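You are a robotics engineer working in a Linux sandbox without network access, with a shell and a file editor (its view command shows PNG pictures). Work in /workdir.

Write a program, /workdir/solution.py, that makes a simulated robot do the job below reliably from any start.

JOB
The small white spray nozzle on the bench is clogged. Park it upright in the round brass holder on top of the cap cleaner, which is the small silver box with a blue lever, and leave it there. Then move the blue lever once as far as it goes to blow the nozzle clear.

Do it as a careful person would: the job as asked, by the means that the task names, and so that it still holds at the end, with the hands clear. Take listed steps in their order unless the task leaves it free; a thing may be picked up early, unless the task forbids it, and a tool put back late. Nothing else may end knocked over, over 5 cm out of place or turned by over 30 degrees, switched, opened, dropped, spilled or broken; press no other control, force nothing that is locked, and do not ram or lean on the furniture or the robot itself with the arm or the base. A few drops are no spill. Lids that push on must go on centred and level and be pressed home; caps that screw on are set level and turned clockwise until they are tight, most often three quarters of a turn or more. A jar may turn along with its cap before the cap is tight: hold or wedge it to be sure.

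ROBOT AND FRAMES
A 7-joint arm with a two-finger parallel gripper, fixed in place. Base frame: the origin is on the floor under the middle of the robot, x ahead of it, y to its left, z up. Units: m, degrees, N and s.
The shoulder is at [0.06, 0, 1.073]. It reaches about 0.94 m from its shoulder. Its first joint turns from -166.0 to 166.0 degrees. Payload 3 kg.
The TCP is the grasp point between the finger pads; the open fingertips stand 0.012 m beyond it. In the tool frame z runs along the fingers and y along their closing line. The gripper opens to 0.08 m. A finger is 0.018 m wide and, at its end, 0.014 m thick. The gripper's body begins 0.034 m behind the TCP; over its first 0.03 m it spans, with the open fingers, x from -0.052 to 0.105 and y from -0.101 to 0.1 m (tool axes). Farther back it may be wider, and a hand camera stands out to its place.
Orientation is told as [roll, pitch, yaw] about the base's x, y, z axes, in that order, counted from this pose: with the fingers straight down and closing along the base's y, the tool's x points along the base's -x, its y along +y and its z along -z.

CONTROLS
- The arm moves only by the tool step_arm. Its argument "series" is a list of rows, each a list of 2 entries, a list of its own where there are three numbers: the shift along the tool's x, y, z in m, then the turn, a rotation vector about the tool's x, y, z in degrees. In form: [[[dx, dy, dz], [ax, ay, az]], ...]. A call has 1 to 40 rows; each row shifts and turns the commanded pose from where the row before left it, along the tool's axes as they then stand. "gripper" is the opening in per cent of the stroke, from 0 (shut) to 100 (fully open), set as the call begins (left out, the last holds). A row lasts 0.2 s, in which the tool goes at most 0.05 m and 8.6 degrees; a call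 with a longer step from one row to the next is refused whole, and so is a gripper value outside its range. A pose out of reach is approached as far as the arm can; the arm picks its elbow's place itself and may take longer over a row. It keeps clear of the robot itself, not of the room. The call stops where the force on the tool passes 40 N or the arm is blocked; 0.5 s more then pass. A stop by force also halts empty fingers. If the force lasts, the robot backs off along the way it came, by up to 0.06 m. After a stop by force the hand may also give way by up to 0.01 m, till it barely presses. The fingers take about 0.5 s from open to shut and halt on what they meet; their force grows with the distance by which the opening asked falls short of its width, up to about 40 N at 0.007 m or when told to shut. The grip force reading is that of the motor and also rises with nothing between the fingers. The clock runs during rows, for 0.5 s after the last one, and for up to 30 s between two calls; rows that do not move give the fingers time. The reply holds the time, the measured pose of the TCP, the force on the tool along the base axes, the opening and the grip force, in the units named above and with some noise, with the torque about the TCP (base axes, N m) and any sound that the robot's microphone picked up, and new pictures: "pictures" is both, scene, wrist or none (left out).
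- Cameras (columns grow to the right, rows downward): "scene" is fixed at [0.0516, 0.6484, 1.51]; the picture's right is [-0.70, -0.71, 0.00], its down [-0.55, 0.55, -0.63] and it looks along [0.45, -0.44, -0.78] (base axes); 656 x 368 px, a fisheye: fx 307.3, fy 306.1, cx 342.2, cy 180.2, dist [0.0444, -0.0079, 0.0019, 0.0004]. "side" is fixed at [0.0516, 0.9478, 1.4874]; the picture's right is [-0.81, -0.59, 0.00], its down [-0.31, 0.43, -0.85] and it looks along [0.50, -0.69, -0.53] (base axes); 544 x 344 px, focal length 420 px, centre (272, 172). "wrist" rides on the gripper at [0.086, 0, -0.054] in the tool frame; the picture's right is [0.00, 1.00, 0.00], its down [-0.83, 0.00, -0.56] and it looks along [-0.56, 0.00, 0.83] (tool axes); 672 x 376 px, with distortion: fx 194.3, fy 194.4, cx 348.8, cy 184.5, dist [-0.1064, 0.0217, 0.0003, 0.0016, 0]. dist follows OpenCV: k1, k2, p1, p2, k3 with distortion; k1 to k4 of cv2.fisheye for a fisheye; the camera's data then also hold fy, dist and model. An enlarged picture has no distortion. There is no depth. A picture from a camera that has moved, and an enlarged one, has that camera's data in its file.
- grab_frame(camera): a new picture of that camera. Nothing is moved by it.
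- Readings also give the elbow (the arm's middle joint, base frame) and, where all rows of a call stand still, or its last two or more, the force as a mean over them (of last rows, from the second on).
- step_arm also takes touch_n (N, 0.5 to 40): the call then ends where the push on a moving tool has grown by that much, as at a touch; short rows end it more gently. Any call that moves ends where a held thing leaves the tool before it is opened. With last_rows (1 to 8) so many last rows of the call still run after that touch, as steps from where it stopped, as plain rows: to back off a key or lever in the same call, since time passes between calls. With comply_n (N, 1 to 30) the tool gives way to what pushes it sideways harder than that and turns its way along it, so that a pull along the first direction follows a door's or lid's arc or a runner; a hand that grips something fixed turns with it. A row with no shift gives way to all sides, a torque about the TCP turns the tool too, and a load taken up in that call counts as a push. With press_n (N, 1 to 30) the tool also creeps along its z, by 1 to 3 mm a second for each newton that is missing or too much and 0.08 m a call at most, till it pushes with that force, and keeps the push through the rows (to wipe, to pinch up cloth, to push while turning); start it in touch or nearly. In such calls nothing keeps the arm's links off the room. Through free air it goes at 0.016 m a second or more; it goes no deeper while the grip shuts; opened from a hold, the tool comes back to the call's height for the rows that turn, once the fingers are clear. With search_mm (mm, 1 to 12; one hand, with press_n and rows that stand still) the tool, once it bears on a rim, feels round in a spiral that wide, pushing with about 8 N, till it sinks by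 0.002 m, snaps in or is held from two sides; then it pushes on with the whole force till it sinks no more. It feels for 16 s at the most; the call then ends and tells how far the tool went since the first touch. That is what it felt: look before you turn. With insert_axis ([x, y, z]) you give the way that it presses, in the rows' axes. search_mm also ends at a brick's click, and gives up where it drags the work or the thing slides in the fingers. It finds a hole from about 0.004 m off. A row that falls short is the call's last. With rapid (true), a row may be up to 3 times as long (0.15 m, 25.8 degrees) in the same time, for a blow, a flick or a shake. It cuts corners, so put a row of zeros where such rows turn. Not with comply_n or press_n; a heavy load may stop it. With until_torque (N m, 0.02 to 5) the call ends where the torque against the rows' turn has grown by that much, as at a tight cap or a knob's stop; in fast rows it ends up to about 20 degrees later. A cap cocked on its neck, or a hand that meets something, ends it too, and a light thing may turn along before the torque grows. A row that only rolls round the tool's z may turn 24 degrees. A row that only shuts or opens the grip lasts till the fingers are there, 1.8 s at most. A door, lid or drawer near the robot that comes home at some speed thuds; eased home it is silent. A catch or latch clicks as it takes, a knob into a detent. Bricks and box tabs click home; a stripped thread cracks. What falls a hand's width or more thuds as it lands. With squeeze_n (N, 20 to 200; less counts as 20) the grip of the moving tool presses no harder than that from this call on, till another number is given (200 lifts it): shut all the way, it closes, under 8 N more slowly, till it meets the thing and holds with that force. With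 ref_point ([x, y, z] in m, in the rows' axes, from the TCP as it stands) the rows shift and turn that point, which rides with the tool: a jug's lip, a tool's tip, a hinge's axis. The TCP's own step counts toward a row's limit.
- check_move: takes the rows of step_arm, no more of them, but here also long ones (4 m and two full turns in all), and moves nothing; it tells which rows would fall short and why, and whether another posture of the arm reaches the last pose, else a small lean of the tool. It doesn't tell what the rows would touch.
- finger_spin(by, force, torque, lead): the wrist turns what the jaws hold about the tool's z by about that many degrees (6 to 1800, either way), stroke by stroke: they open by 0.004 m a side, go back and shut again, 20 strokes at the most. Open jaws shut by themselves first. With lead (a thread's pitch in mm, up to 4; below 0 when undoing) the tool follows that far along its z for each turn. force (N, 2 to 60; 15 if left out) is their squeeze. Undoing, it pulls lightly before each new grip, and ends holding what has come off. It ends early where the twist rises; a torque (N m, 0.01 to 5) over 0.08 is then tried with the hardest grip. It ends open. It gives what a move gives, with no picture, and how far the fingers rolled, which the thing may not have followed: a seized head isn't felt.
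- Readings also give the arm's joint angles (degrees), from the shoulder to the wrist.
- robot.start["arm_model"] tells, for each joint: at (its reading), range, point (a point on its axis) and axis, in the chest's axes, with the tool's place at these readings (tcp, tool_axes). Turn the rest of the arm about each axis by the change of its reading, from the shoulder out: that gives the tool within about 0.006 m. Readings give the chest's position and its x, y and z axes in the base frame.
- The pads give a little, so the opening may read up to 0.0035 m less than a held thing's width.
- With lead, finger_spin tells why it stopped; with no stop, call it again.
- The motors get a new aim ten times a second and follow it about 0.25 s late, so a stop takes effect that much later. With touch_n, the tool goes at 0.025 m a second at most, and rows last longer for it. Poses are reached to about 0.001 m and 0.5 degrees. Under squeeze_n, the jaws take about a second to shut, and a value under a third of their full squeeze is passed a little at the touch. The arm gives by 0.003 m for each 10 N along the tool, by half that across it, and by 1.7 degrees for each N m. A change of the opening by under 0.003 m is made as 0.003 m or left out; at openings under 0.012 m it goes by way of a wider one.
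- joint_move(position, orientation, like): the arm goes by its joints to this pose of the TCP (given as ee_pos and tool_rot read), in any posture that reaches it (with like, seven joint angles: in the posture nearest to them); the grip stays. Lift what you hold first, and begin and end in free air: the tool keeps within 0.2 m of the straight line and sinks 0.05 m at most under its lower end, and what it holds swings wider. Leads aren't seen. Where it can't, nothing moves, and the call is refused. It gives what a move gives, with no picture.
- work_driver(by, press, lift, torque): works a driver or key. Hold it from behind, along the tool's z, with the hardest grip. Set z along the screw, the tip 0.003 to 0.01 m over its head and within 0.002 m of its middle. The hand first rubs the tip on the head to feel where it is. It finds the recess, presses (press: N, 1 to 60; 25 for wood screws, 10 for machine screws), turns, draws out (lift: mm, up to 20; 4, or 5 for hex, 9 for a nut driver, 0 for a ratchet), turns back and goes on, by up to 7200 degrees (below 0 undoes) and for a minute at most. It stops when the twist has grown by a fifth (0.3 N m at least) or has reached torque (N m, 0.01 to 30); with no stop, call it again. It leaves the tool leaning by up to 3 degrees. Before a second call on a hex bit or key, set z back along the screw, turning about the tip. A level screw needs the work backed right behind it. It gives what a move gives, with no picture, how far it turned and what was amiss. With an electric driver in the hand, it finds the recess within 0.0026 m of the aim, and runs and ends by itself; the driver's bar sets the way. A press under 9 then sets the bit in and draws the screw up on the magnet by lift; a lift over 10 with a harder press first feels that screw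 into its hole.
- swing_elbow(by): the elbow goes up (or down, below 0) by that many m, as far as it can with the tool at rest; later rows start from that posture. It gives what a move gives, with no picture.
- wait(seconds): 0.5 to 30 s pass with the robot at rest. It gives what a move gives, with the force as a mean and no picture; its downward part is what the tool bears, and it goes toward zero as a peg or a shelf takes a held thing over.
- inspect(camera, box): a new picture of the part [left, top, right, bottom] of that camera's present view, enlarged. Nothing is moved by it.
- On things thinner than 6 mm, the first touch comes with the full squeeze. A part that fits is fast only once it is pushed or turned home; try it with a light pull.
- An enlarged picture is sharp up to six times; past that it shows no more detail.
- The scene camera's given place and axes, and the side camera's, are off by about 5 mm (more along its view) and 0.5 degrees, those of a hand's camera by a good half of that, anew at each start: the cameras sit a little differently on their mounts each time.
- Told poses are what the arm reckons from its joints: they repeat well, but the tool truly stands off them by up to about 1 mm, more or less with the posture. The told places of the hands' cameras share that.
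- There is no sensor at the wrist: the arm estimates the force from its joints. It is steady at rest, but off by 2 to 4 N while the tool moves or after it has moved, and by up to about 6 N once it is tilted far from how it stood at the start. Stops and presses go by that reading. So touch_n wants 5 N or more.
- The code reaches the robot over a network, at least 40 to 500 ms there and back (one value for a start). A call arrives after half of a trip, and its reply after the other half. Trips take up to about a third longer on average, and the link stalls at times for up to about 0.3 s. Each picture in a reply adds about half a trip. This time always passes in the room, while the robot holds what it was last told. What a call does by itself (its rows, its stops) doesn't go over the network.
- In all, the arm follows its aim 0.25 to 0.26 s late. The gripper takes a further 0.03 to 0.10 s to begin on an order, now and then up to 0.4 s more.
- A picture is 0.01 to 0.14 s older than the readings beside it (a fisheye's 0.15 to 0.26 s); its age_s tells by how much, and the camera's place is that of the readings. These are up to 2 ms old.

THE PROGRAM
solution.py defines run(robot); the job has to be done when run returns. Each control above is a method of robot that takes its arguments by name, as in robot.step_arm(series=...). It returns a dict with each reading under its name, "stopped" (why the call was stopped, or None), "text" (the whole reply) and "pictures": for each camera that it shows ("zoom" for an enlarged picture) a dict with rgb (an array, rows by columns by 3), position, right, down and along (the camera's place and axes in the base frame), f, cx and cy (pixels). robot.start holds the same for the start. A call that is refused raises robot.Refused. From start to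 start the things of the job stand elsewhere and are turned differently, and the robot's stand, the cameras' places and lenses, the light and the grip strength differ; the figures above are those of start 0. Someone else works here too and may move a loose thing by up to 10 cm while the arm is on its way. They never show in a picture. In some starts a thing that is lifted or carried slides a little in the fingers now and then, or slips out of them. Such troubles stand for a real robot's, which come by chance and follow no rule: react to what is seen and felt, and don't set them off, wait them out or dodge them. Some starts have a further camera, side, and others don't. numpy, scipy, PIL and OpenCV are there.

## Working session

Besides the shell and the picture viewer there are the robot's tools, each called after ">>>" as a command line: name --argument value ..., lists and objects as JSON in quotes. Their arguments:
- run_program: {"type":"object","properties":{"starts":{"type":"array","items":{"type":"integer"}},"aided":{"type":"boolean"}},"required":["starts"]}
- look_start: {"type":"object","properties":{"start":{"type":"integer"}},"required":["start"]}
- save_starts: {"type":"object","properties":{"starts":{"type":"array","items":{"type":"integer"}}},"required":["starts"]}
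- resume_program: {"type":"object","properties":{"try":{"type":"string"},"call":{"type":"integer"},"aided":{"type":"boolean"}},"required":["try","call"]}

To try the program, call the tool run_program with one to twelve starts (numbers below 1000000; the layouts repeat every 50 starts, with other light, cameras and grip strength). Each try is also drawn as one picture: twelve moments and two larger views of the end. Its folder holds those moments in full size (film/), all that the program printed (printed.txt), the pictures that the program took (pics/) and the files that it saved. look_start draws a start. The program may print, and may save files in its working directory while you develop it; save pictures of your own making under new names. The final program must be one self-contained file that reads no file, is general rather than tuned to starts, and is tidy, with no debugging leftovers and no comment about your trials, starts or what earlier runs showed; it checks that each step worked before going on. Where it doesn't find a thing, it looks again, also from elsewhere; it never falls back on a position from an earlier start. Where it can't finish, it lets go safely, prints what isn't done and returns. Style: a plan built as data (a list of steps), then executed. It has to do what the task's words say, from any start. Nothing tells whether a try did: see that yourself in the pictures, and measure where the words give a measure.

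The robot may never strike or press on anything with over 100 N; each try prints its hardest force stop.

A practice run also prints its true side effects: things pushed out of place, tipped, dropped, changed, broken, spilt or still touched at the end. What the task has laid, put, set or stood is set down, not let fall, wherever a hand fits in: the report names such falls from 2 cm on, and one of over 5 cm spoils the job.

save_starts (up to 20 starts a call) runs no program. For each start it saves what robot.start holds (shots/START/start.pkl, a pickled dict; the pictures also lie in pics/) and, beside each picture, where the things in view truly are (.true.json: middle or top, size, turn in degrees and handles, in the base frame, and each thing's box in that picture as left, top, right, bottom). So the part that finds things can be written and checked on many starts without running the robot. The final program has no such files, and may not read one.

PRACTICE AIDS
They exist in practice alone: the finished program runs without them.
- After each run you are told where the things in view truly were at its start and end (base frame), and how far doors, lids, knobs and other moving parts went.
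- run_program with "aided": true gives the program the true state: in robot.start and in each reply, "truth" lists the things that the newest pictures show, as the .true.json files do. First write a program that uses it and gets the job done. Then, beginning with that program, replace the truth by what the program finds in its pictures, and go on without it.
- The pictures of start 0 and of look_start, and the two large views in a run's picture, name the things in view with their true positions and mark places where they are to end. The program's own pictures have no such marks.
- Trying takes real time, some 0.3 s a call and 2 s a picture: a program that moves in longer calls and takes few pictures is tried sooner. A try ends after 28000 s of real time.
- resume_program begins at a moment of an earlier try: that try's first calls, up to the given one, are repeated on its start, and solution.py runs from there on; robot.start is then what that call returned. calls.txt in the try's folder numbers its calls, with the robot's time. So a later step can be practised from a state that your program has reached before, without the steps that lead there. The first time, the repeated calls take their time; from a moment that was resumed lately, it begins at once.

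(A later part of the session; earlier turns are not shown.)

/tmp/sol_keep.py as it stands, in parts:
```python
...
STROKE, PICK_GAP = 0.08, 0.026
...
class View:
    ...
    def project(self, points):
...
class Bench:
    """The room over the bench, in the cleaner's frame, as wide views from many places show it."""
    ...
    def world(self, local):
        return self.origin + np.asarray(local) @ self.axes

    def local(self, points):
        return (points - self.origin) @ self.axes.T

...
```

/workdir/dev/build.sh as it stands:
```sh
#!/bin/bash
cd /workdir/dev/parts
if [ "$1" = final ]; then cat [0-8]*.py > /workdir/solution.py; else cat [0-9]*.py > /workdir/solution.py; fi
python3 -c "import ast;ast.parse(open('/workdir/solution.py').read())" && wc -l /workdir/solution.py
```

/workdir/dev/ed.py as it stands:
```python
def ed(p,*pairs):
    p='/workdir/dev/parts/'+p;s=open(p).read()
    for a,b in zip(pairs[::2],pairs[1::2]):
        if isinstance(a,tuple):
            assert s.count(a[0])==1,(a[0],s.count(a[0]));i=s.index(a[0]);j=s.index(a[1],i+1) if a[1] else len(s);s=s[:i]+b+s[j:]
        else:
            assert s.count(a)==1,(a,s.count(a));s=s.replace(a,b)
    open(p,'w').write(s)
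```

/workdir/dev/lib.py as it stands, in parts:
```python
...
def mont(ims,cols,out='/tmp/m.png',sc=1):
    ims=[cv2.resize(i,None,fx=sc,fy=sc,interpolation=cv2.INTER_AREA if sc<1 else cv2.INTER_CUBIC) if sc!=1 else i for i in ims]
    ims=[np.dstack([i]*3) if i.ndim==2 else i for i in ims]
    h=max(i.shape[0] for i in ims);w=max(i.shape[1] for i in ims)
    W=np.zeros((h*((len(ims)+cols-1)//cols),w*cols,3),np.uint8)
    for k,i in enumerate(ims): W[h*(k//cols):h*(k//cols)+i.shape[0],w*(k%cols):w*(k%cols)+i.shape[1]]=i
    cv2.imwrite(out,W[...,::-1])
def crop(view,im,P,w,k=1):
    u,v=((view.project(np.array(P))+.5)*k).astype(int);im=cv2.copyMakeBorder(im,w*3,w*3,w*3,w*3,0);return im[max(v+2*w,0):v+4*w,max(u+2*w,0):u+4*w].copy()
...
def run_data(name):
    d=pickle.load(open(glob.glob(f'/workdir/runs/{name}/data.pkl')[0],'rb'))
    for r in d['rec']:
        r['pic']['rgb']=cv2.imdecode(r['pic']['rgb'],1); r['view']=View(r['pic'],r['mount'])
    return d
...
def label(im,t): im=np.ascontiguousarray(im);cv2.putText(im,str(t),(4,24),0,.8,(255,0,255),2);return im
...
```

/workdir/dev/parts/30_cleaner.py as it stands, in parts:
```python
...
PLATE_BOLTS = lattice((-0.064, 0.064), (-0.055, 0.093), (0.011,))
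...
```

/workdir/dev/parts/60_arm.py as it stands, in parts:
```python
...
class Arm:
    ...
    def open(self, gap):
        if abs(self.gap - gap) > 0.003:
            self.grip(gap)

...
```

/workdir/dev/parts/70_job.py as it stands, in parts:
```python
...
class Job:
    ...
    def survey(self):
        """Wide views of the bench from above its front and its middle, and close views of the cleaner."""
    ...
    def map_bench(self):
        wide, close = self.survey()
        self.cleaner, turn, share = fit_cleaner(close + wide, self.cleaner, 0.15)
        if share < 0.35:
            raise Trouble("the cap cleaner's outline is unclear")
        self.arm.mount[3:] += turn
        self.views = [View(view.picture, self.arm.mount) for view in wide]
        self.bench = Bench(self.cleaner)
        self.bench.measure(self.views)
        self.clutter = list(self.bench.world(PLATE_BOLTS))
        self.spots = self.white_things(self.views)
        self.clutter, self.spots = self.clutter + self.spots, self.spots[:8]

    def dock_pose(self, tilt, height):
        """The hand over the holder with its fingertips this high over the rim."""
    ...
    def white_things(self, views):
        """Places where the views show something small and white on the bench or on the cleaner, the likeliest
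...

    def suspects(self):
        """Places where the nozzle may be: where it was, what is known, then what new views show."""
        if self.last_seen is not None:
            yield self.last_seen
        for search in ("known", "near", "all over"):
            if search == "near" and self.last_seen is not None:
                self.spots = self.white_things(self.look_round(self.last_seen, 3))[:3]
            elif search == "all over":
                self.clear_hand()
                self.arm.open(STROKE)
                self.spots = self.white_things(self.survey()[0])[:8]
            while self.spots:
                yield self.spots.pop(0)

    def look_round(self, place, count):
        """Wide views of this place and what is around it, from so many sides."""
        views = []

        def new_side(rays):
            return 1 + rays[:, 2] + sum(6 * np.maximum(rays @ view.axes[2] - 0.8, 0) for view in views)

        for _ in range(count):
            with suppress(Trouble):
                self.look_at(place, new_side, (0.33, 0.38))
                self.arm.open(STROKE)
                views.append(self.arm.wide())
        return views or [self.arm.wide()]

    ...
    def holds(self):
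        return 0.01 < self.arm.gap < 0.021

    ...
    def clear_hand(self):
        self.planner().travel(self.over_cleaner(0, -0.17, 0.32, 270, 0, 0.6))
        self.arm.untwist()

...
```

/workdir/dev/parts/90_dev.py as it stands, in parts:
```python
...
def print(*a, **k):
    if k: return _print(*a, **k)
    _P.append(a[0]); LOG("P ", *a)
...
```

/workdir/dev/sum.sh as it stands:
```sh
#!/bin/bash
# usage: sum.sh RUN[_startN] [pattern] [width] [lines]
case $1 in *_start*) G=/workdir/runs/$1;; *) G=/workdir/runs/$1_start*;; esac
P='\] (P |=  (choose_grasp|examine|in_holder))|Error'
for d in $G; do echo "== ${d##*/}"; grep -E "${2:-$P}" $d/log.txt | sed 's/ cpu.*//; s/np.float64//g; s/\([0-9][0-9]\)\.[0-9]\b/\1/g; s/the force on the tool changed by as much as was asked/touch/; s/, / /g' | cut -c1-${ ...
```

>>> run_program --starts '[26,28,22,72,19,11]' --aided true

```text
start 26: the program ran to its end; ended at 240 s after 120 calls; force stops 0; side effects: none; picture: runs/019_start26/film.png
truly, at the start (base frame, m): clogged nozzle middle [0.506, 0.294, 0.887], turned 92.0 degrees; cap cleaner spigot top [0.64, 0.12, 0.944], turned 180.0 degrees; cap cleaner air lever middle [0.647, 0.064, 0.977], turned to -0.0 degrees (shut 0.0, open 35.0); ink bottle cap middle [0.48, 0.34, 1.021], turned -90.0 degrees; ink bottle cap middle [0.48, 0.42, 1.021], turned -90.0 degrees; ink bottle middle [0.48, 0.34, 0.947], turned -90.0 degrees; clogged caps dish middle [0.5, -0.117, 0.888], turned -90.0 degrees
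truly, at the end (base frame, m): clogged nozzle middle [0.64, 0.119, 0.951], turned -45.0 degrees; cap cleaner spigot top [0.64, 0.12, 0.944], turned 180.0 degrees; cap cleaner air lever middle [0.647, 0.064, 0.977], turned to -0.0 degrees (shut 0.0, open 35.0); ink bottle cap middle [0.48, 0.34, 1.021], turned -90.0 degrees; ink bottle middle [0.48, 0.34, 0.947], turned -90.0 degrees; ink bottle cap middle [0.48, 0.42, 1.021], turned -90.0 degrees; ink mixer cup middle [0.68, 0.36, 0.975], slid to -0.0 (shut 0.0, open 0.005); ink bottle middle [0.48, 0.42, 0.947], turned -90.0 degrees; clogged caps dish middle [0.5, -0.117, 0.888], turned -90.0 degrees; ink mixer switch middle [0.592, 0.39, 0.906], turned to -0.0 degrees (shut 0.0, open 50.0)
truly, parts that move: cap cleaner air lever turns from 0 (shut) to 35 (open) degrees: -0 at the start, -0 to 35 on the way, -0 at the end; ink mixer cup slides from 0 (shut) to 5 (open) mm: -0 at the start, -0 to -0 on the way, -0 at the end; ink mixer switch turns from 0 (shut) to 50 (open) degrees: -0 at the start, -0 to -0 on the way, -0 at the end; compressor switch turns from 0 (shut) to 50 (open) degrees: -0 at the start, -0 to -0 on the way, -0 at the end; compressor drain valve turns from 0 (shut) to 90 (open) degrees: 0 at the start, 0 to 0 on the way, 0 at the end; black tint pump slides from 0 (shut) to 13 (open) mm: -0 at the start, -0 to -0 on the way, -0 at the end; blue tint pump slides from 0 (shut) to 13 (open) mm: -0 at the start, -0 to -0 on the way, -0 at the end; yellow tint pump slides from 0 (shut) to 13 (open) mm: -0 at the start, -0 to -0 on the way, -0 at the end
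239.4 1 s been moved once to its stop.

start 28: the program ran to its end; ended at 427 s after 193 calls; force stops 0; side effects: none; picture: runs/019_start28/film.png
truly, at the start (base frame, m): clogged nozzle middle [0.379, -0.708, 0.887], turned -47.0 degrees; cap cleaner spigot top [0.37, -0.59, 0.944], turned 90.0 degrees; cap cleaner air lever middle [0.314, -0.597, 0.977], turned to -0.0 degrees (shut 0.0, open 35.0); compressor switch middle [-0.08, -0.676, 1.059], turned to -0.0 degrees (shut 0.0, open 50.0); compressor drain valve middle [-0.1, -0.633, 0.949], turned to 0.0 degrees (shut 0.0, open 90.0)
truly, at the end (base frame, m): clogged nozzle middle [0.37, -0.589, 0.951], turned -118.0 degrees; cap cleaner spigot top [0.37, -0.59, 0.944], turned 90.0 degrees; cap cleaner air lever middle [0.314, -0.597, 0.977], turned to -0.0 degrees (shut 0.0, open 35.0); ink bottle cap middle [0.59, -0.43, 1.021], turned -180.0 degrees; ink bottle middle [0.59, -0.43, 0.947], turned -180.0 degrees; ink bottle cap middle [0.67, -0.43, 1.021], turned -180.0 degrees; ink mixer cup middle [0.61, -0.63, 0.975], slid to -0.0 (shut 0.0, open 0.005); clogged caps dish middle [0.17, -0.531, 0.888], turned -180.0 degrees; ink bottle middle [0.67, -0.43, 0.947], turned -180.0 degrees; ink mixer switch middle [0.64, -0.541, 0.906], turned to -0.0 degrees (shut 0.0, open 50.0)
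truly, parts that move: cap cleaner air lever turns from 0 (shut) to 35 (open) degrees: -0 at the start, -0 to 35 on the way, -0 at the end; compressor switch turns from 0 (shut) to 50 (open) degrees: -0 at the start, -0 to -0 on the way, -0 at the end; compressor drain valve turns from 0 (shut) to 90 (open) degrees: 0 at the start, 0 to 0 on the way, 0 at the end; ink mixer cup slides from 0 (shut) to 5 (open) mm: -0 at the start, -0 to -0 on the way, -0 at the end; ink mixer switch turns from 0 (shut) to 50 (open) degrees: -0 at the start, -0 to -0 on the way, -0 at the end; black tint pump slides from 0 (shut) to 13 (open) mm: -0 at the start, -0 to -0 on the way, -0 at the end
427.2 2 s been moved once to its stop.

start 22: the program ran to its end; ended at 177 s after 111 calls; force stops 0; side effects: none; picture: runs/019_start22/film.png
truly, at the start (base frame, m): clogged nozzle middle [0.533, 0.27, 0.887], turned 80.0 degrees; cap cleaner spigot top [0.438, 0.537, 0.944], turned -135.0 degrees; cap cleaner air lever middle [0.483, 0.503, 0.977], turned to -0.0 degrees (shut 0.0, open 35.0); clogged caps dish middle [0.606, 0.172, 0.888], turned -45.0 degrees
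truly, at the end (base frame, m): clogged nozzle middle [0.437, 0.537, 0.951], turned 88.0 degrees; cap cleaner spigot top [0.438, 0.537, 0.944], turned -135.0 degrees; cap cleaner air lever middle [0.483, 0.503, 0.977], turned to -0.0 degrees (shut 0.0, open 35.0); ink bottle cap middle [0.17, 0.58, 1.021], turned -45.0 degrees; ink bottle middle [0.17, 0.58, 0.947], turned -45.0 degrees; ink bottle cap middle [0.113, 0.636, 1.021], turned -45.0 degrees; ink mixer cup middle [0.297, 0.735, 0.975], slid to -0.0 (shut 0.0, open 0.005); ink bottle middle [0.113, 0.636, 0.947], turned -45.0 degrees; ink mixer switch middle [0.213, 0.694, 0.906], turned to -0.0 degrees (shut 0.0, open 50.0)
truly, parts that move: cap cleaner air lever turns from 0 (shut) to 35 (open) degrees: -0 at the start, -0 to 35 on the way, -0 at the end; ink mixer cup slides from 0 (shut) to 5 (open) mm: -0 at the start, -0 to -0 on the way, -0 at the end; ink mixer switch turns from 0 (shut) to 50 (open) degrees: -0 at the start, -0 to -0 on the way, -0 at the end; compressor switch turns from 0 (shut) to 50 (open) degrees: -0 at the start, -0 to -0 on the way, -0 at the end; compressor drain valve turns from 0 (shut) to 90 (open) degrees: 0 at the start, 0 to 0 on the way, 0 at the end; black tint pump slides from 0 (shut) to 13 (open) mm: -0 at the start, -0 to -0 on the way, -0 at the end; right aerosol bench drawer slides from 0 (shut) to 360 (open) mm: 0 at the start, 0 to 0 on the way, 0 at the end
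177.0 1 s been moved once to its stop.

start 72: the program ran to its end; ended at 152 s after 85 calls; force stops 0; side effects: none; picture: runs/019_start72/film.png
truly, at the start (base frame, m): clogged nozzle middle [0.533, 0.27, 0.887], turned 80.0 degrees; cap cleaner spigot top [0.438, 0.537, 0.944], turned -135.0 degrees; cap cleaner air lever middle [0.483, 0.503, 0.977], turned to -0.0 degrees (shut 0.0, open 35.0); ink bottle cap middle [0.17, 0.58, 1.021], turned -45.0 degrees; clogged caps dish middle [0.606, 0.172, 0.888], turned -45.0 degrees; compressor switch middle [0.818, 0.28, 1.059], turned to -0.0 degrees (shut 0.0, open 50.0)
truly, at the end (base frame, m): clogged nozzle middle [0.438, 0.537, 0.951], turned 63.0 degrees; cap cleaner spigot top [0.438, 0.537, 0.944], turned -135.0 degrees; cap cleaner air lever middle [0.483, 0.503, 0.977], turned to -0.0 degrees (shut 0.0, open 35.0); ink bottle cap middle [0.17, 0.58, 1.021], turned -45.0 degrees; ink bottle middle [0.17, 0.58, 0.947], turned -45.0 degrees; ink bottle cap middle [0.113, 0.636, 1.021], turned -45.0 degrees; ink mixer cup middle [0.297, 0.735, 0.975], slid to -0.0 (shut 0.0, open 0.005); ink bottle middle [0.113, 0.636, 0.947], turned -45.0 degrees; ink mixer switch middle [0.213, 0.694, 0.906], turned to -0.0 degrees (shut 0.0, open 50.0)
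truly, parts that move: cap cleaner air lever turns from 0 (shut) to 35 (open) degrees: -0 at the start, -0 to 35 on the way, -0 at the end; compressor switch turns from 0 (shut) to 50 (open) degrees: -0 at the start, -0 to -0 on the way, -0 at the end; ink mixer cup slides from 0 (shut) to 5 (open) mm: -0 at the start, -0 to -0 on the way, -0 at the end; ink mixer switch turns from 0 (shut) to 50 (open) degrees: -0 at the start, -0 to -0 on the way, -0 at the end; compressor drain valve turns from 0 (shut) to 90 (open) degrees: 0 at the start, 0 to 0 on the way, 0 at the end; black tint pump slides from 0 (shut) to 13 (open) mm: -0 at the start, -0 to -0 on the way, -0 at the end; right aerosol bench drawer slides from 0 (shut) to 360 (open) mm: 0 at the start, 0 to 0 on the way, 0 at the end
152.0 0 s been moved once to its stop.

start 19: the program ran to its end; ended at 208 s after 126 calls; force stops 0; side effects: none; picture: runs/019_start19/film.png
truly, at the start (base frame, m): clogged nozzle middle [0.469, 0.286, 0.887], turned -99.0 degrees; cap cleaner spigot top [0.403, 0.502, 0.944], turned -135.0 degrees; cap cleaner air lever middle [0.447, 0.467, 0.977], turned to -0.0 degrees (shut 0.0, open 35.0); clogged caps dish middle [0.544, 0.163, 0.888], turned -45.0 degrees; compressor switch middle [0.782, 0.245, 1.059], turned to -0.0 degrees (shut 0.0, open 50.0); compressor drain valve middle [0.766, 0.201, 0.949], turned to 0.0 degrees (shut 0.0, open 90.0)
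truly, at the end (base frame, m): clogged nozzle middle [0.402, 0.502, 0.951], turned -108.0 degrees; cap cleaner spigot top [0.403, 0.502, 0.944], turned -135.0 degrees; cap cleaner air lever middle [0.447, 0.467, 0.977], turned to -0.0 degrees (shut 0.0, open 35.0); ink bottle cap middle [0.134, 0.544, 1.021], turned -45.0 degrees; ink bottle middle [0.134, 0.544, 0.947], turned -45.0 degrees; ink bottle cap middle [0.078, 0.601, 1.021], turned -45.0 degrees; ink mixer cup middle [0.261, 0.7, 0.975], slid to -0.0 (shut 0.0, open 0.005); ink bottle middle [0.078, 0.601, 0.947], turned -45.0 degrees; ink mixer switch middle [0.178, 0.659, 0.906], turned to -0.0 degrees (shut 0.0, open 50.0)
truly, parts that move: cap cleaner air lever turns from 0 (shut) to 35 (open) degrees: -0 at the start, -0 to 35 on the way, -0 at the end; compressor switch turns from 0 (shut) to 50 (open) degrees: -0 at the start, -0 to -0 on the way, -0 at the end; compressor drain valve turns from 0 (shut) to 90 (open) degrees: 0 at the start, 0 to 0 on the way, 0 at the end; ink mixer cup slides from 0 (shut) to 5 (open) mm: -0 at the start, -0 to -0 on the way, -0 at the end; ink mixer switch turns from 0 (shut) to 50 (open) degrees: -0 at the start, -0 to -0 on the way, -0 at the end; black tint pump slides from 0 (shut) to 13 (open) mm: -0 at the start, -0 to -0 on the way, -0 at the end; right aerosol bench drawer slides from 0 (shut) to 360 (open) mm: 0 at the start, 0 to 0 on the way, 0 at the end
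208.2 2 s been moved once to its stop.

start 11: the program ran to its end; ended at 361 s after 199 calls; force stops 0; side effects: none; picture: runs/019_start11/film.png
truly, at the start (base frame, m): clogged nozzle middle [0.439, 0.407, 0.887], turned 2.0 degrees; cap cleaner spigot top [0.403, 0.573, 0.944], turned -135.0 degrees; cap cleaner air lever middle [0.448, 0.538, 0.977], turned to -0.0 degrees (shut 0.0, open 35.0); clogged caps dish middle [0.561, 0.217, 0.888], turned -45.0 degrees
truly, at the end (base frame, m): clogged nozzle middle [0.402, 0.573, 0.951], turned 14.0 degrees; cap cleaner spigot top [0.403, 0.573, 0.944], turned -135.0 degrees; cap cleaner air lever middle [0.448, 0.538, 0.977], turned to -0.0 degrees (shut 0.0, open 35.0); ink bottle cap middle [0.134, 0.615, 1.021], turned -45.0 degrees; ink bottle middle [0.134, 0.615, 0.947], turned -45.0 degrees; ink bottle cap middle [0.078, 0.672, 1.021], turned -45.0 degrees; ink mixer cup middle [0.262, 0.771, 0.975], slid to -0.0 (shut 0.0, open 0.005); ink bottle middle [0.078, 0.672, 0.947], turned -45.0 degrees; ink mixer switch middle [0.178, 0.729, 0.906], turned to -0.0 degrees (shut 0.0, open 50.0)
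truly, parts that move: cap cleaner air lever turns from 0 (shut) to 35 (open) degrees: -0 at the start, -0 to 35 on the way, -0 at the end; ink mixer cup slides from 0 (shut) to 5 (open) mm: -0 at the start, -0 to -0 on the way, -0 at the end; ink mixer switch turns from 0 (shut) to 50 (open) degrees: -0 at the start, -0 to -0 on the way, -0 at the end; compressor switch turns from 0 (shut) to 50 (open) degrees: -0 at the start, -0 to -0 on the way, -0 at the end; compressor drain valve turns from 0 (shut) to 90 (open) degrees: 0 at the start, 0 to 0 on the way, 0 at the end; black tint pump slides from 0 (shut) to 13 (open) mm: -0 at the start, -0 to -0 on the way, -0 at the end; right aerosol bench drawer slides from 0 (shut) to 360 (open) mm: 0 at the start, 0 to 0 on the way, 0 at the end; red spray paint nozzle slides from 0 (shut) to 3 (open) mm: -0 at the start, -0 to -0 on the way, -0 at the end
360.7 1 s been moved once to its stop.
```

```bash
cd /workdir; dev/sum.sh 019 '\] (P |=  (choose_grasp|examine|in_holder)|   chk|   swing|! )|Error' 170 40
```

```text
== 019_start11
[  70] =  examine ([141 -91 11] None)
[  80] =  examine ([-175 -34 11] None)
[  92] =  examine ([-176 111 11] None)
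[ 105] =  examine ([-303 -38 11] None)
[ 116] =  examine ([464 74 11] None)
[ 128] =  examine ([-302 110 11] None)
[ 141] =  examine ([201 74 11] None)
[ 152] =  examine ([528 60 11] None)
[ 185]    swing joint_move None [0.183 0.6887 1.2001] [-0.1 20 -135] [60 17 26 83 -22 66 -132] 
[ 210] =  examine ([195 -116 11] ([194 -115 7.9] [-0.0 -0.0 1.0]))
[ 210] =  choose_grasp (([194 -115 20] 55 35) 0 'gap' 26 'room' 26 0.02)
[ 228] !  park the nozzle slipped out of the fingers
[ 228] P  Could not park the nozzle in the holder: the nozzle slipped out of the fingers.
[ 241] =  examine ([60 -87 7.5] None)
[ 273] =  examine ([87 -97 11] ([87 -95 7.9] [0.0 -0.0 1.0]))
[ 273] =  choose_grasp (([87 -95 20] 65 40) 0 'gap' 26 'room' 29 0.01)
[ 305] =  in_holder ([-0.4 -0.7 72] 'err[-0.5 -1.1 1.5]t0')
[ 355] =  in_holder ([-0.4 -0.9 72] 'err[-0.7 -1.2 1.5]t0')
[ 360] P  The nozzle stands in the holder and the lever has been moved once to its stop.
== 019_start19
[  36]    swing joint_move None [0.1901 0.6718 1.1991] [0.2 19 -134] [58 14 27 88 -20 64 -135] 
[  67] =  examine ([200 -103 11] ([200 -103 7.3] [-0.0 0.0 1.0]))
[  67] =  choose_grasp (([200 -103 20] 46 35) 0 'gap' 26 'room' 30 0.02)
[  70] !  check_place the nozzle is no longer where it was
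[  70] !  take the nozzle is no longer where it was
[  70] !  pick_up the nozzle is no longer where it was
[  70] P  Could not pick up the nozzle: the nozzle is no longer where it was.
[  75] =  examine ([200 -103 7.3] None)
[  98] =  examine ([114 -122 11] ([114 -121 6.9] [0.0 -0.0 1.0]))
[  98] =  choose_grasp (([114 -121 19] 51 35) 0 'gap' 26 'room' 30 0.02)
[ 113] !  take stopped in row 6: the held thing left the tool
[ 113] !  pick_up stopped in row 6: the held thing left the tool
[ 113] P  Could not pick up the nozzle: stopped in row 6: the held thing left the tool.
[ 129] =  examine ([114 -121 7.5] ([115 -121 7.3] [0.0 -0.0 1.0]))
[ 129] =  choose_grasp (([115 -121 20] 51 35) 0 'gap' 26 'room' 30 0.02)
[ 162] =  in_holder ([-0.0 -0.1 72] 'err[0.4 -0.6 2.5]t0')
[ 203] =  in_holder ([-0.2 -0.1 72] 'err[0.3 -0.5 2.5]t0')
[ 208] P  The nozzle stands in the holder and the lever has been moved once to its stop.
== 019_start22
[  64] =  examine ([258 -121 11] ([257 -119 7.8] [0.0 -0.0 1.0]))
[  64] =  choose_grasp (([257 -119 20] 41 35) 0 'gap' 26 'room' 40 0.03)
[  68] !  check_place the nozzle is no longer where it was
[  68] !  take the nozzle is no longer where it was
[  68] !  pick_up the nozzle is no longer where it was
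[  68] P  Could not pick up the nozzle: the nozzle is no longer where it was.
[  73] =  examine ([257 -119 7.8] None)
[  94] =  examine ([211 -150 11] ([211 -150 7.9] [0.0 0.0 1.0]))
[  94] =  choose_grasp (([211 -150 20] 46 35) 0 'gap' 26 'room' 68 0.03)
[ 126] =  in_holder ([-0.6 -0.6 72] 'err[0.2 0.1 1.3]t0')
[ 172] =  in_holder ([-0.6 -0.5 72] 'err[0.3 0.1 1.3]t0')
[ 177] P  The nozzle stands in the holder and the lever has been moved once to its stop.
== 019_start26
[  98] =  examine ([-170 -137 11] ([-171 -137 7.1] [0.0 -0.0 1.0]))
[  98] =  choose_grasp (([-145 -143 19] 256 40) 0 'gap' 80 'room' 21 0.43)
[ 107] !  check_place the nozzle is no longer where it was
[ 107] !  take the nozzle is no longer where it was
[ 107] !  pick_up the nozzle is no longer where it was
[ 107] P  Could not pick up the nozzle: the nozzle is no longer where it was.
[ 120] =  examine ([-171 -137 7.1] None)
[ 147] =  examine ([-120 -57 11] ([-119 -57 7.1] [0.0 -0.0 1.0]))
[ 147] =  choose_grasp (([-120 -71 19] 176 30) 0 'gap' 54 'room' 23 0.33)
[ 188] =  in_holder ([0.4 -0.6 72] 'err[0.4 0.4 2.2]t0')
[ 234] =  in_holder ([0.2 -0.4 72] 'err[0.6 0.7 2.2]t0')
[ 239] P  The nozzle stands in the holder and the lever has been moved once to its stop.
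== 019_start28
[  83] =  examine ([-9.9 118 11] ([-10 117 7.3] [0.0 0.0 1.0]))
[  83] =  choose_grasp (([-9.3 120 17] 66 0) 1 'gap' 26 'room' 2.2 1.43)
[ 146] =  choose_grasp (([-9.3 120 17] 66 0) 1 'gap' 26 'room' 2.2 1.43)
[ 198] !  take the hand met something on its way down
[ 198] !  present_nozzle the hand met something on its way down
[ 198] P  Could not stand the nozzle where it can be taken: the hand met something on its way down.
[ 217] =  examine ([-10 117 7.3] ([-10 118 6.6] [0.0 0.0 1.0]))
[ 217] =  choose_grasp (([14 128 17] 106 0) 1 'gap' 80 'room' 5.7 1.5)
[ 263] !  set_down the nozzle slipped out of the fingers
[ 263] !  present_nozzle the nozzle slipped out of the fingers
[ 263] P  Could not stand the nozzle where it can be taken: the nozzle slipped out of the fingers.
[ 273] =  examine ([27 146 7.5] ([16 150 6.4] [0.76 -0.65 -0.0]))
[ 273] =  choose_grasp (([16 150 13] 50 0) 2 'gap' 26 'room' 21 0.84)
[ 310] =  examine ([12 -150 6.2] ([11 -150 7.5] [0.65 -0.76 0.02]))
[ 310] =  choose_grasp (([9.0 -148 16] 132 -20) 1 'gap' 26 'room' 20 0.6)
[ 344] =  examine ([10 -143 8.3] ([10 -144 7.6] [-0.0 -0.0 1.0]))
[ 344] =  choose_grasp (([10 -144 20] 46 35) 0 'gap' 26 'room' 51 0.02)
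[ 376] =  in_holder ([-0.2 -0.8 72] 'err[-0.2 -0.4 1.4]t0')
[ 422] =  in_holder ([-0.4 -0.8 72] 'err[-0.0 -0.4 1.4]t0')
[ 427] P  The nozzle stands in the holder and the lever has been moved once to its stop.
== 019_start72
[  66] =  examine ([255 -119 11] ([256 -120 8.3] [0.0 -0.0 1.0]))
[  66] =  choose_grasp (([256 -120 21] 40 35) 0 'gap' 26 'room' 34 0.03)
[ 100] =  in_holder ([-0.7 -0.6 72] 'err[-2.4 0.7 1.7]t0')
[ 147] =  in_holder ([-0.5 -0.1 72] 'err[-2.0 0.8 1.7]t0')
[ 152] P  The nozzle stands in the holder and the lever has been moved once to its stop.
```

```bash
cd /workdir; grep -E "white_things|map_bench" runs/019_start11/log.txt | cut -c1-220; cd dev; cat > t_w.py <<'EOF'
from lib import *
d=run_data(sys.argv[1]);B=Bench(d['cleaner']);ims=[]
for k,r in enumerate(d['rec']):
    if r['tag']=='survey' and r['view'].dist is not None and r['truth']:
        v=r['view'];c=np.array(r['truth']['centre']);print(k,(B.local(c)*1e3).round(),v.project(c).round())
        if v.holds(v.project(c)): ims.append(label(cv2.resize(crop(v,v.rgb,c,25),None,fx=4,fy=4,interpolation=cv2.INTER_CUBIC),k))
mont(ims,6)
EOF
python3 t_w.py 019_start11
```

```text
[  15.1] > map_bench
[  49.4] > white_things
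[  49.4] =  white_things [[141, -92, 11], [-175, -34, 11], [-176, 112, 11], [-304, -38, 11], [464, 74, 11], [-303, 110, 11]] cpu 1.3
[  49.4] =  map_bench (np.float64(-0.24000000000000002), array([  0.4022,   0.5721,   0.8799, 314.5177])) cpu 8.2
[ 198.7] > white_things
[ 198.7] =  white_things [[195, -117, 11], [104, -249, 11], [224, 190, 11], [305, -180, 11], [22, -3, 11], [511, 61, 11]] cpu 1.2
[ 256.4] > white_things
[ 256.4] =  white_things [[87, -97, 11], [522, 77, 11], [-412, -202, 11], [-477, -178, 11], [95, -248, 11], [-27, -34, 11]] cpu 0.4
5 [144. -90.   7.] [436. 151.]
6 [144. -90.   7.] [332. 153.]
8 [144. -90.   7.] [231. 153.]
10 [144. -90.   7.] [174. 173.]
11 [144. -90.   7.] [520. 172.]
12 [144. -90.   7.] [455. 192.]
14 [144. -90.   7.] [374. 193.]
16 [144. -90.   7.] [298. 204.]
17 [144. -90.   7.] [445. 155.]
36 [ 195. -115.    7.] [415. 141.]
37 [ 195. -115.    7.] [306. 140.]
39 [ 195. -115.    7.] [204. 142.]
41 [ 195. -115.    7.] [146. 165.]
42 [ 195. -115.    7.] [537. 186.]
43 [ 195. -115.    7.] [475. 205.]
45 [ 195. -115.    7.] [397. 206.]
47 [ 195. -115.    7.] [324. 213.]
48 [ 195. -115.    7.] [477. 147.]
```

View /tmp/m.png

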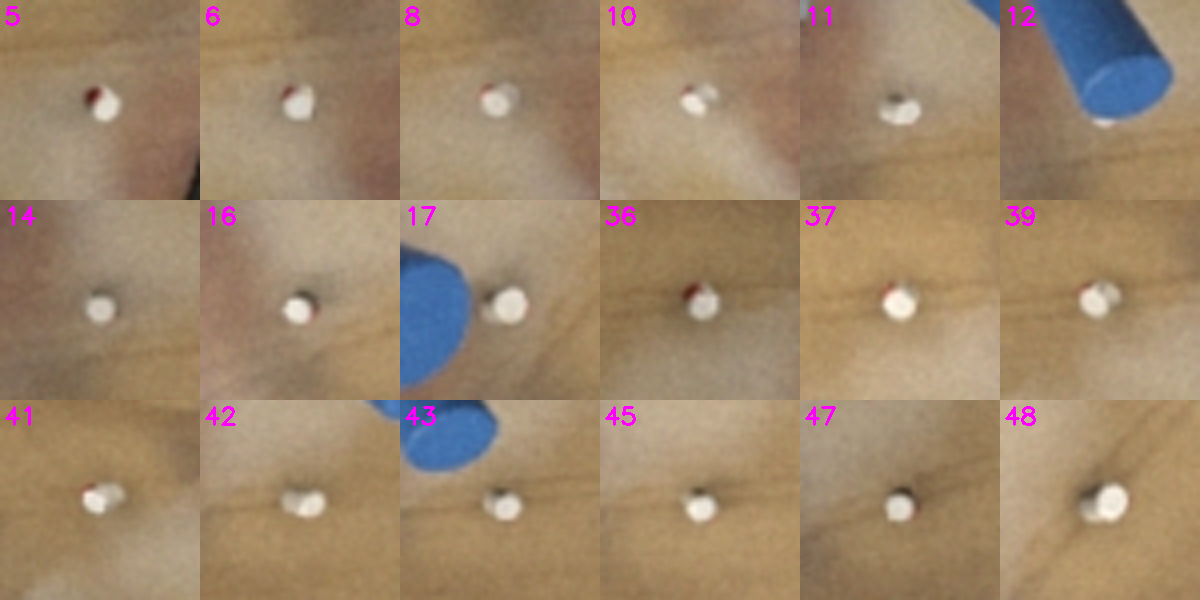

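```bash
cd /workdir/dev; cat > t_d.py <<'EOF'
from lib import *
ims=[]
for n in sys.argv[1:]:
    d=run_data(n);B=Bench(d['cleaner']);c=np.array(d['truth']['clogged caps dish']['centre'])
    best=min((r for r in d['rec'] if r['view'].dist is not None),key=lambda r:np.linalg.norm(r['view'].project(c)-r['view'].centre)+300*np.linalg.norm(r['view'].eye-c))
    v=best['view'];ims.append(label(cv2.resize(crop(v,v.rgb,c,60),None,fx=3,fy=3,interpolation=cv2.INTER_CUBIC),n[9:]));print(n,(B.local(c)*1e3).round())
mont(ims,3)
EOF
python3 t_d.py 019_start11 019_start19 019_start22 019_start26 019_start28 017_start7
```

```text
019_start11 [ 365. -136.    8.]
019_start19 [ 341. -134.    7.]
019_start22 [ 378. -136.    8.]
019_start26 [ 239. -137.    7.]
019_start28 [200. -56.   8.]
017_start7 [ 114. -139.    9.]
```

View /tmp/m.png

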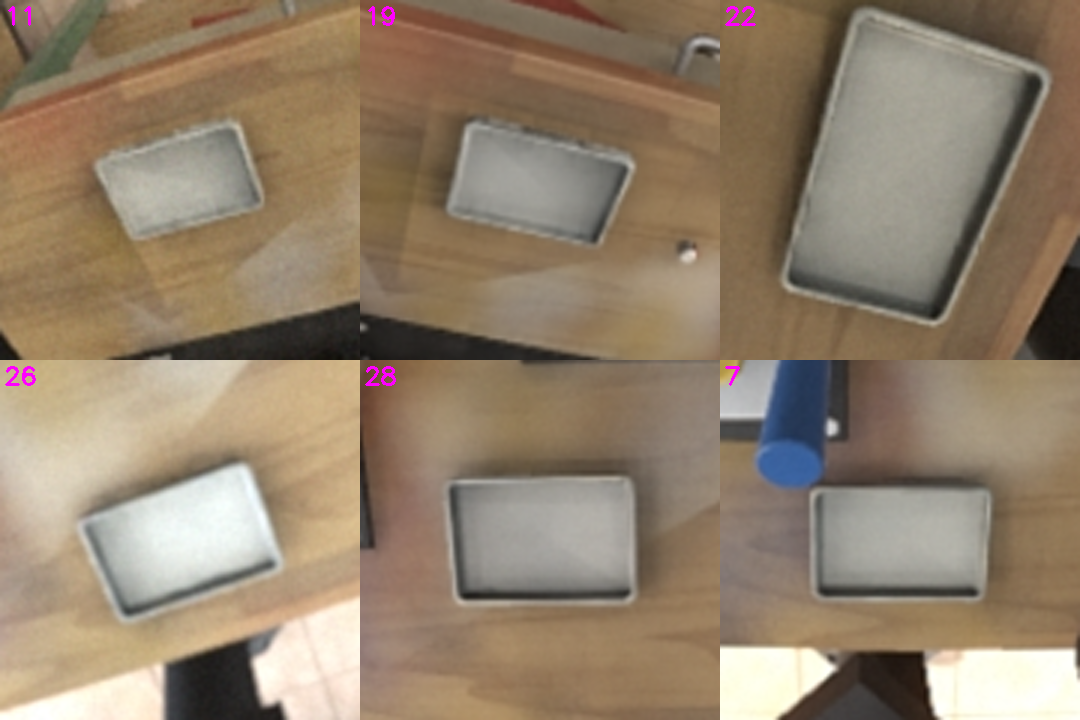

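```bash
cd /workdir/dev; python3 - <<'EOF'
from ed import ed
ed('70_job.py',
('''    def suspects(self):''','''    def look_round('''),
'''    def suspects(self):
        """Places where the nozzle may be: where it was, near there, at other white spots, then all over the bench."""
        if self.last_seen is not None:
            yield self.last_seen
            yield from self.white_things(self.look_round(self.last_seen, 3))[:3]
        for _ in range(min(len(self.spots), 3)):
            yield self.spots.pop(0)
        self.clear_hand()
        self.arm.open(STROKE)
        self.spots = self.white_things(self.survey()[0])[:8]
        while self.spots:
            yield self.spots.pop(0)

''',
'''        self.clutter = list(self.bench.world(PLATE_BOLTS))
        self.spots = self.white_things(self.views)
        self.clutter, self.spots = self.clutter + self.spots, self.spots[:8]
''','''        self.clutter = list(self.bench.world(PLATE_BOLTS))
        spots = self.white_things(self.views)
        self.clutter += spots
        self.last_seen, self.spots = next(iter(spots), None), spots[1:4]
''',
'''        for _ in range(min(len(self.spots), 3)):
            yield self.spots.pop(0)
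''','''        while self.spots:
            yield self.spots.pop(0)
''')
EOF
./build.sh
```

```text
1552 /workdir/solution.py
```

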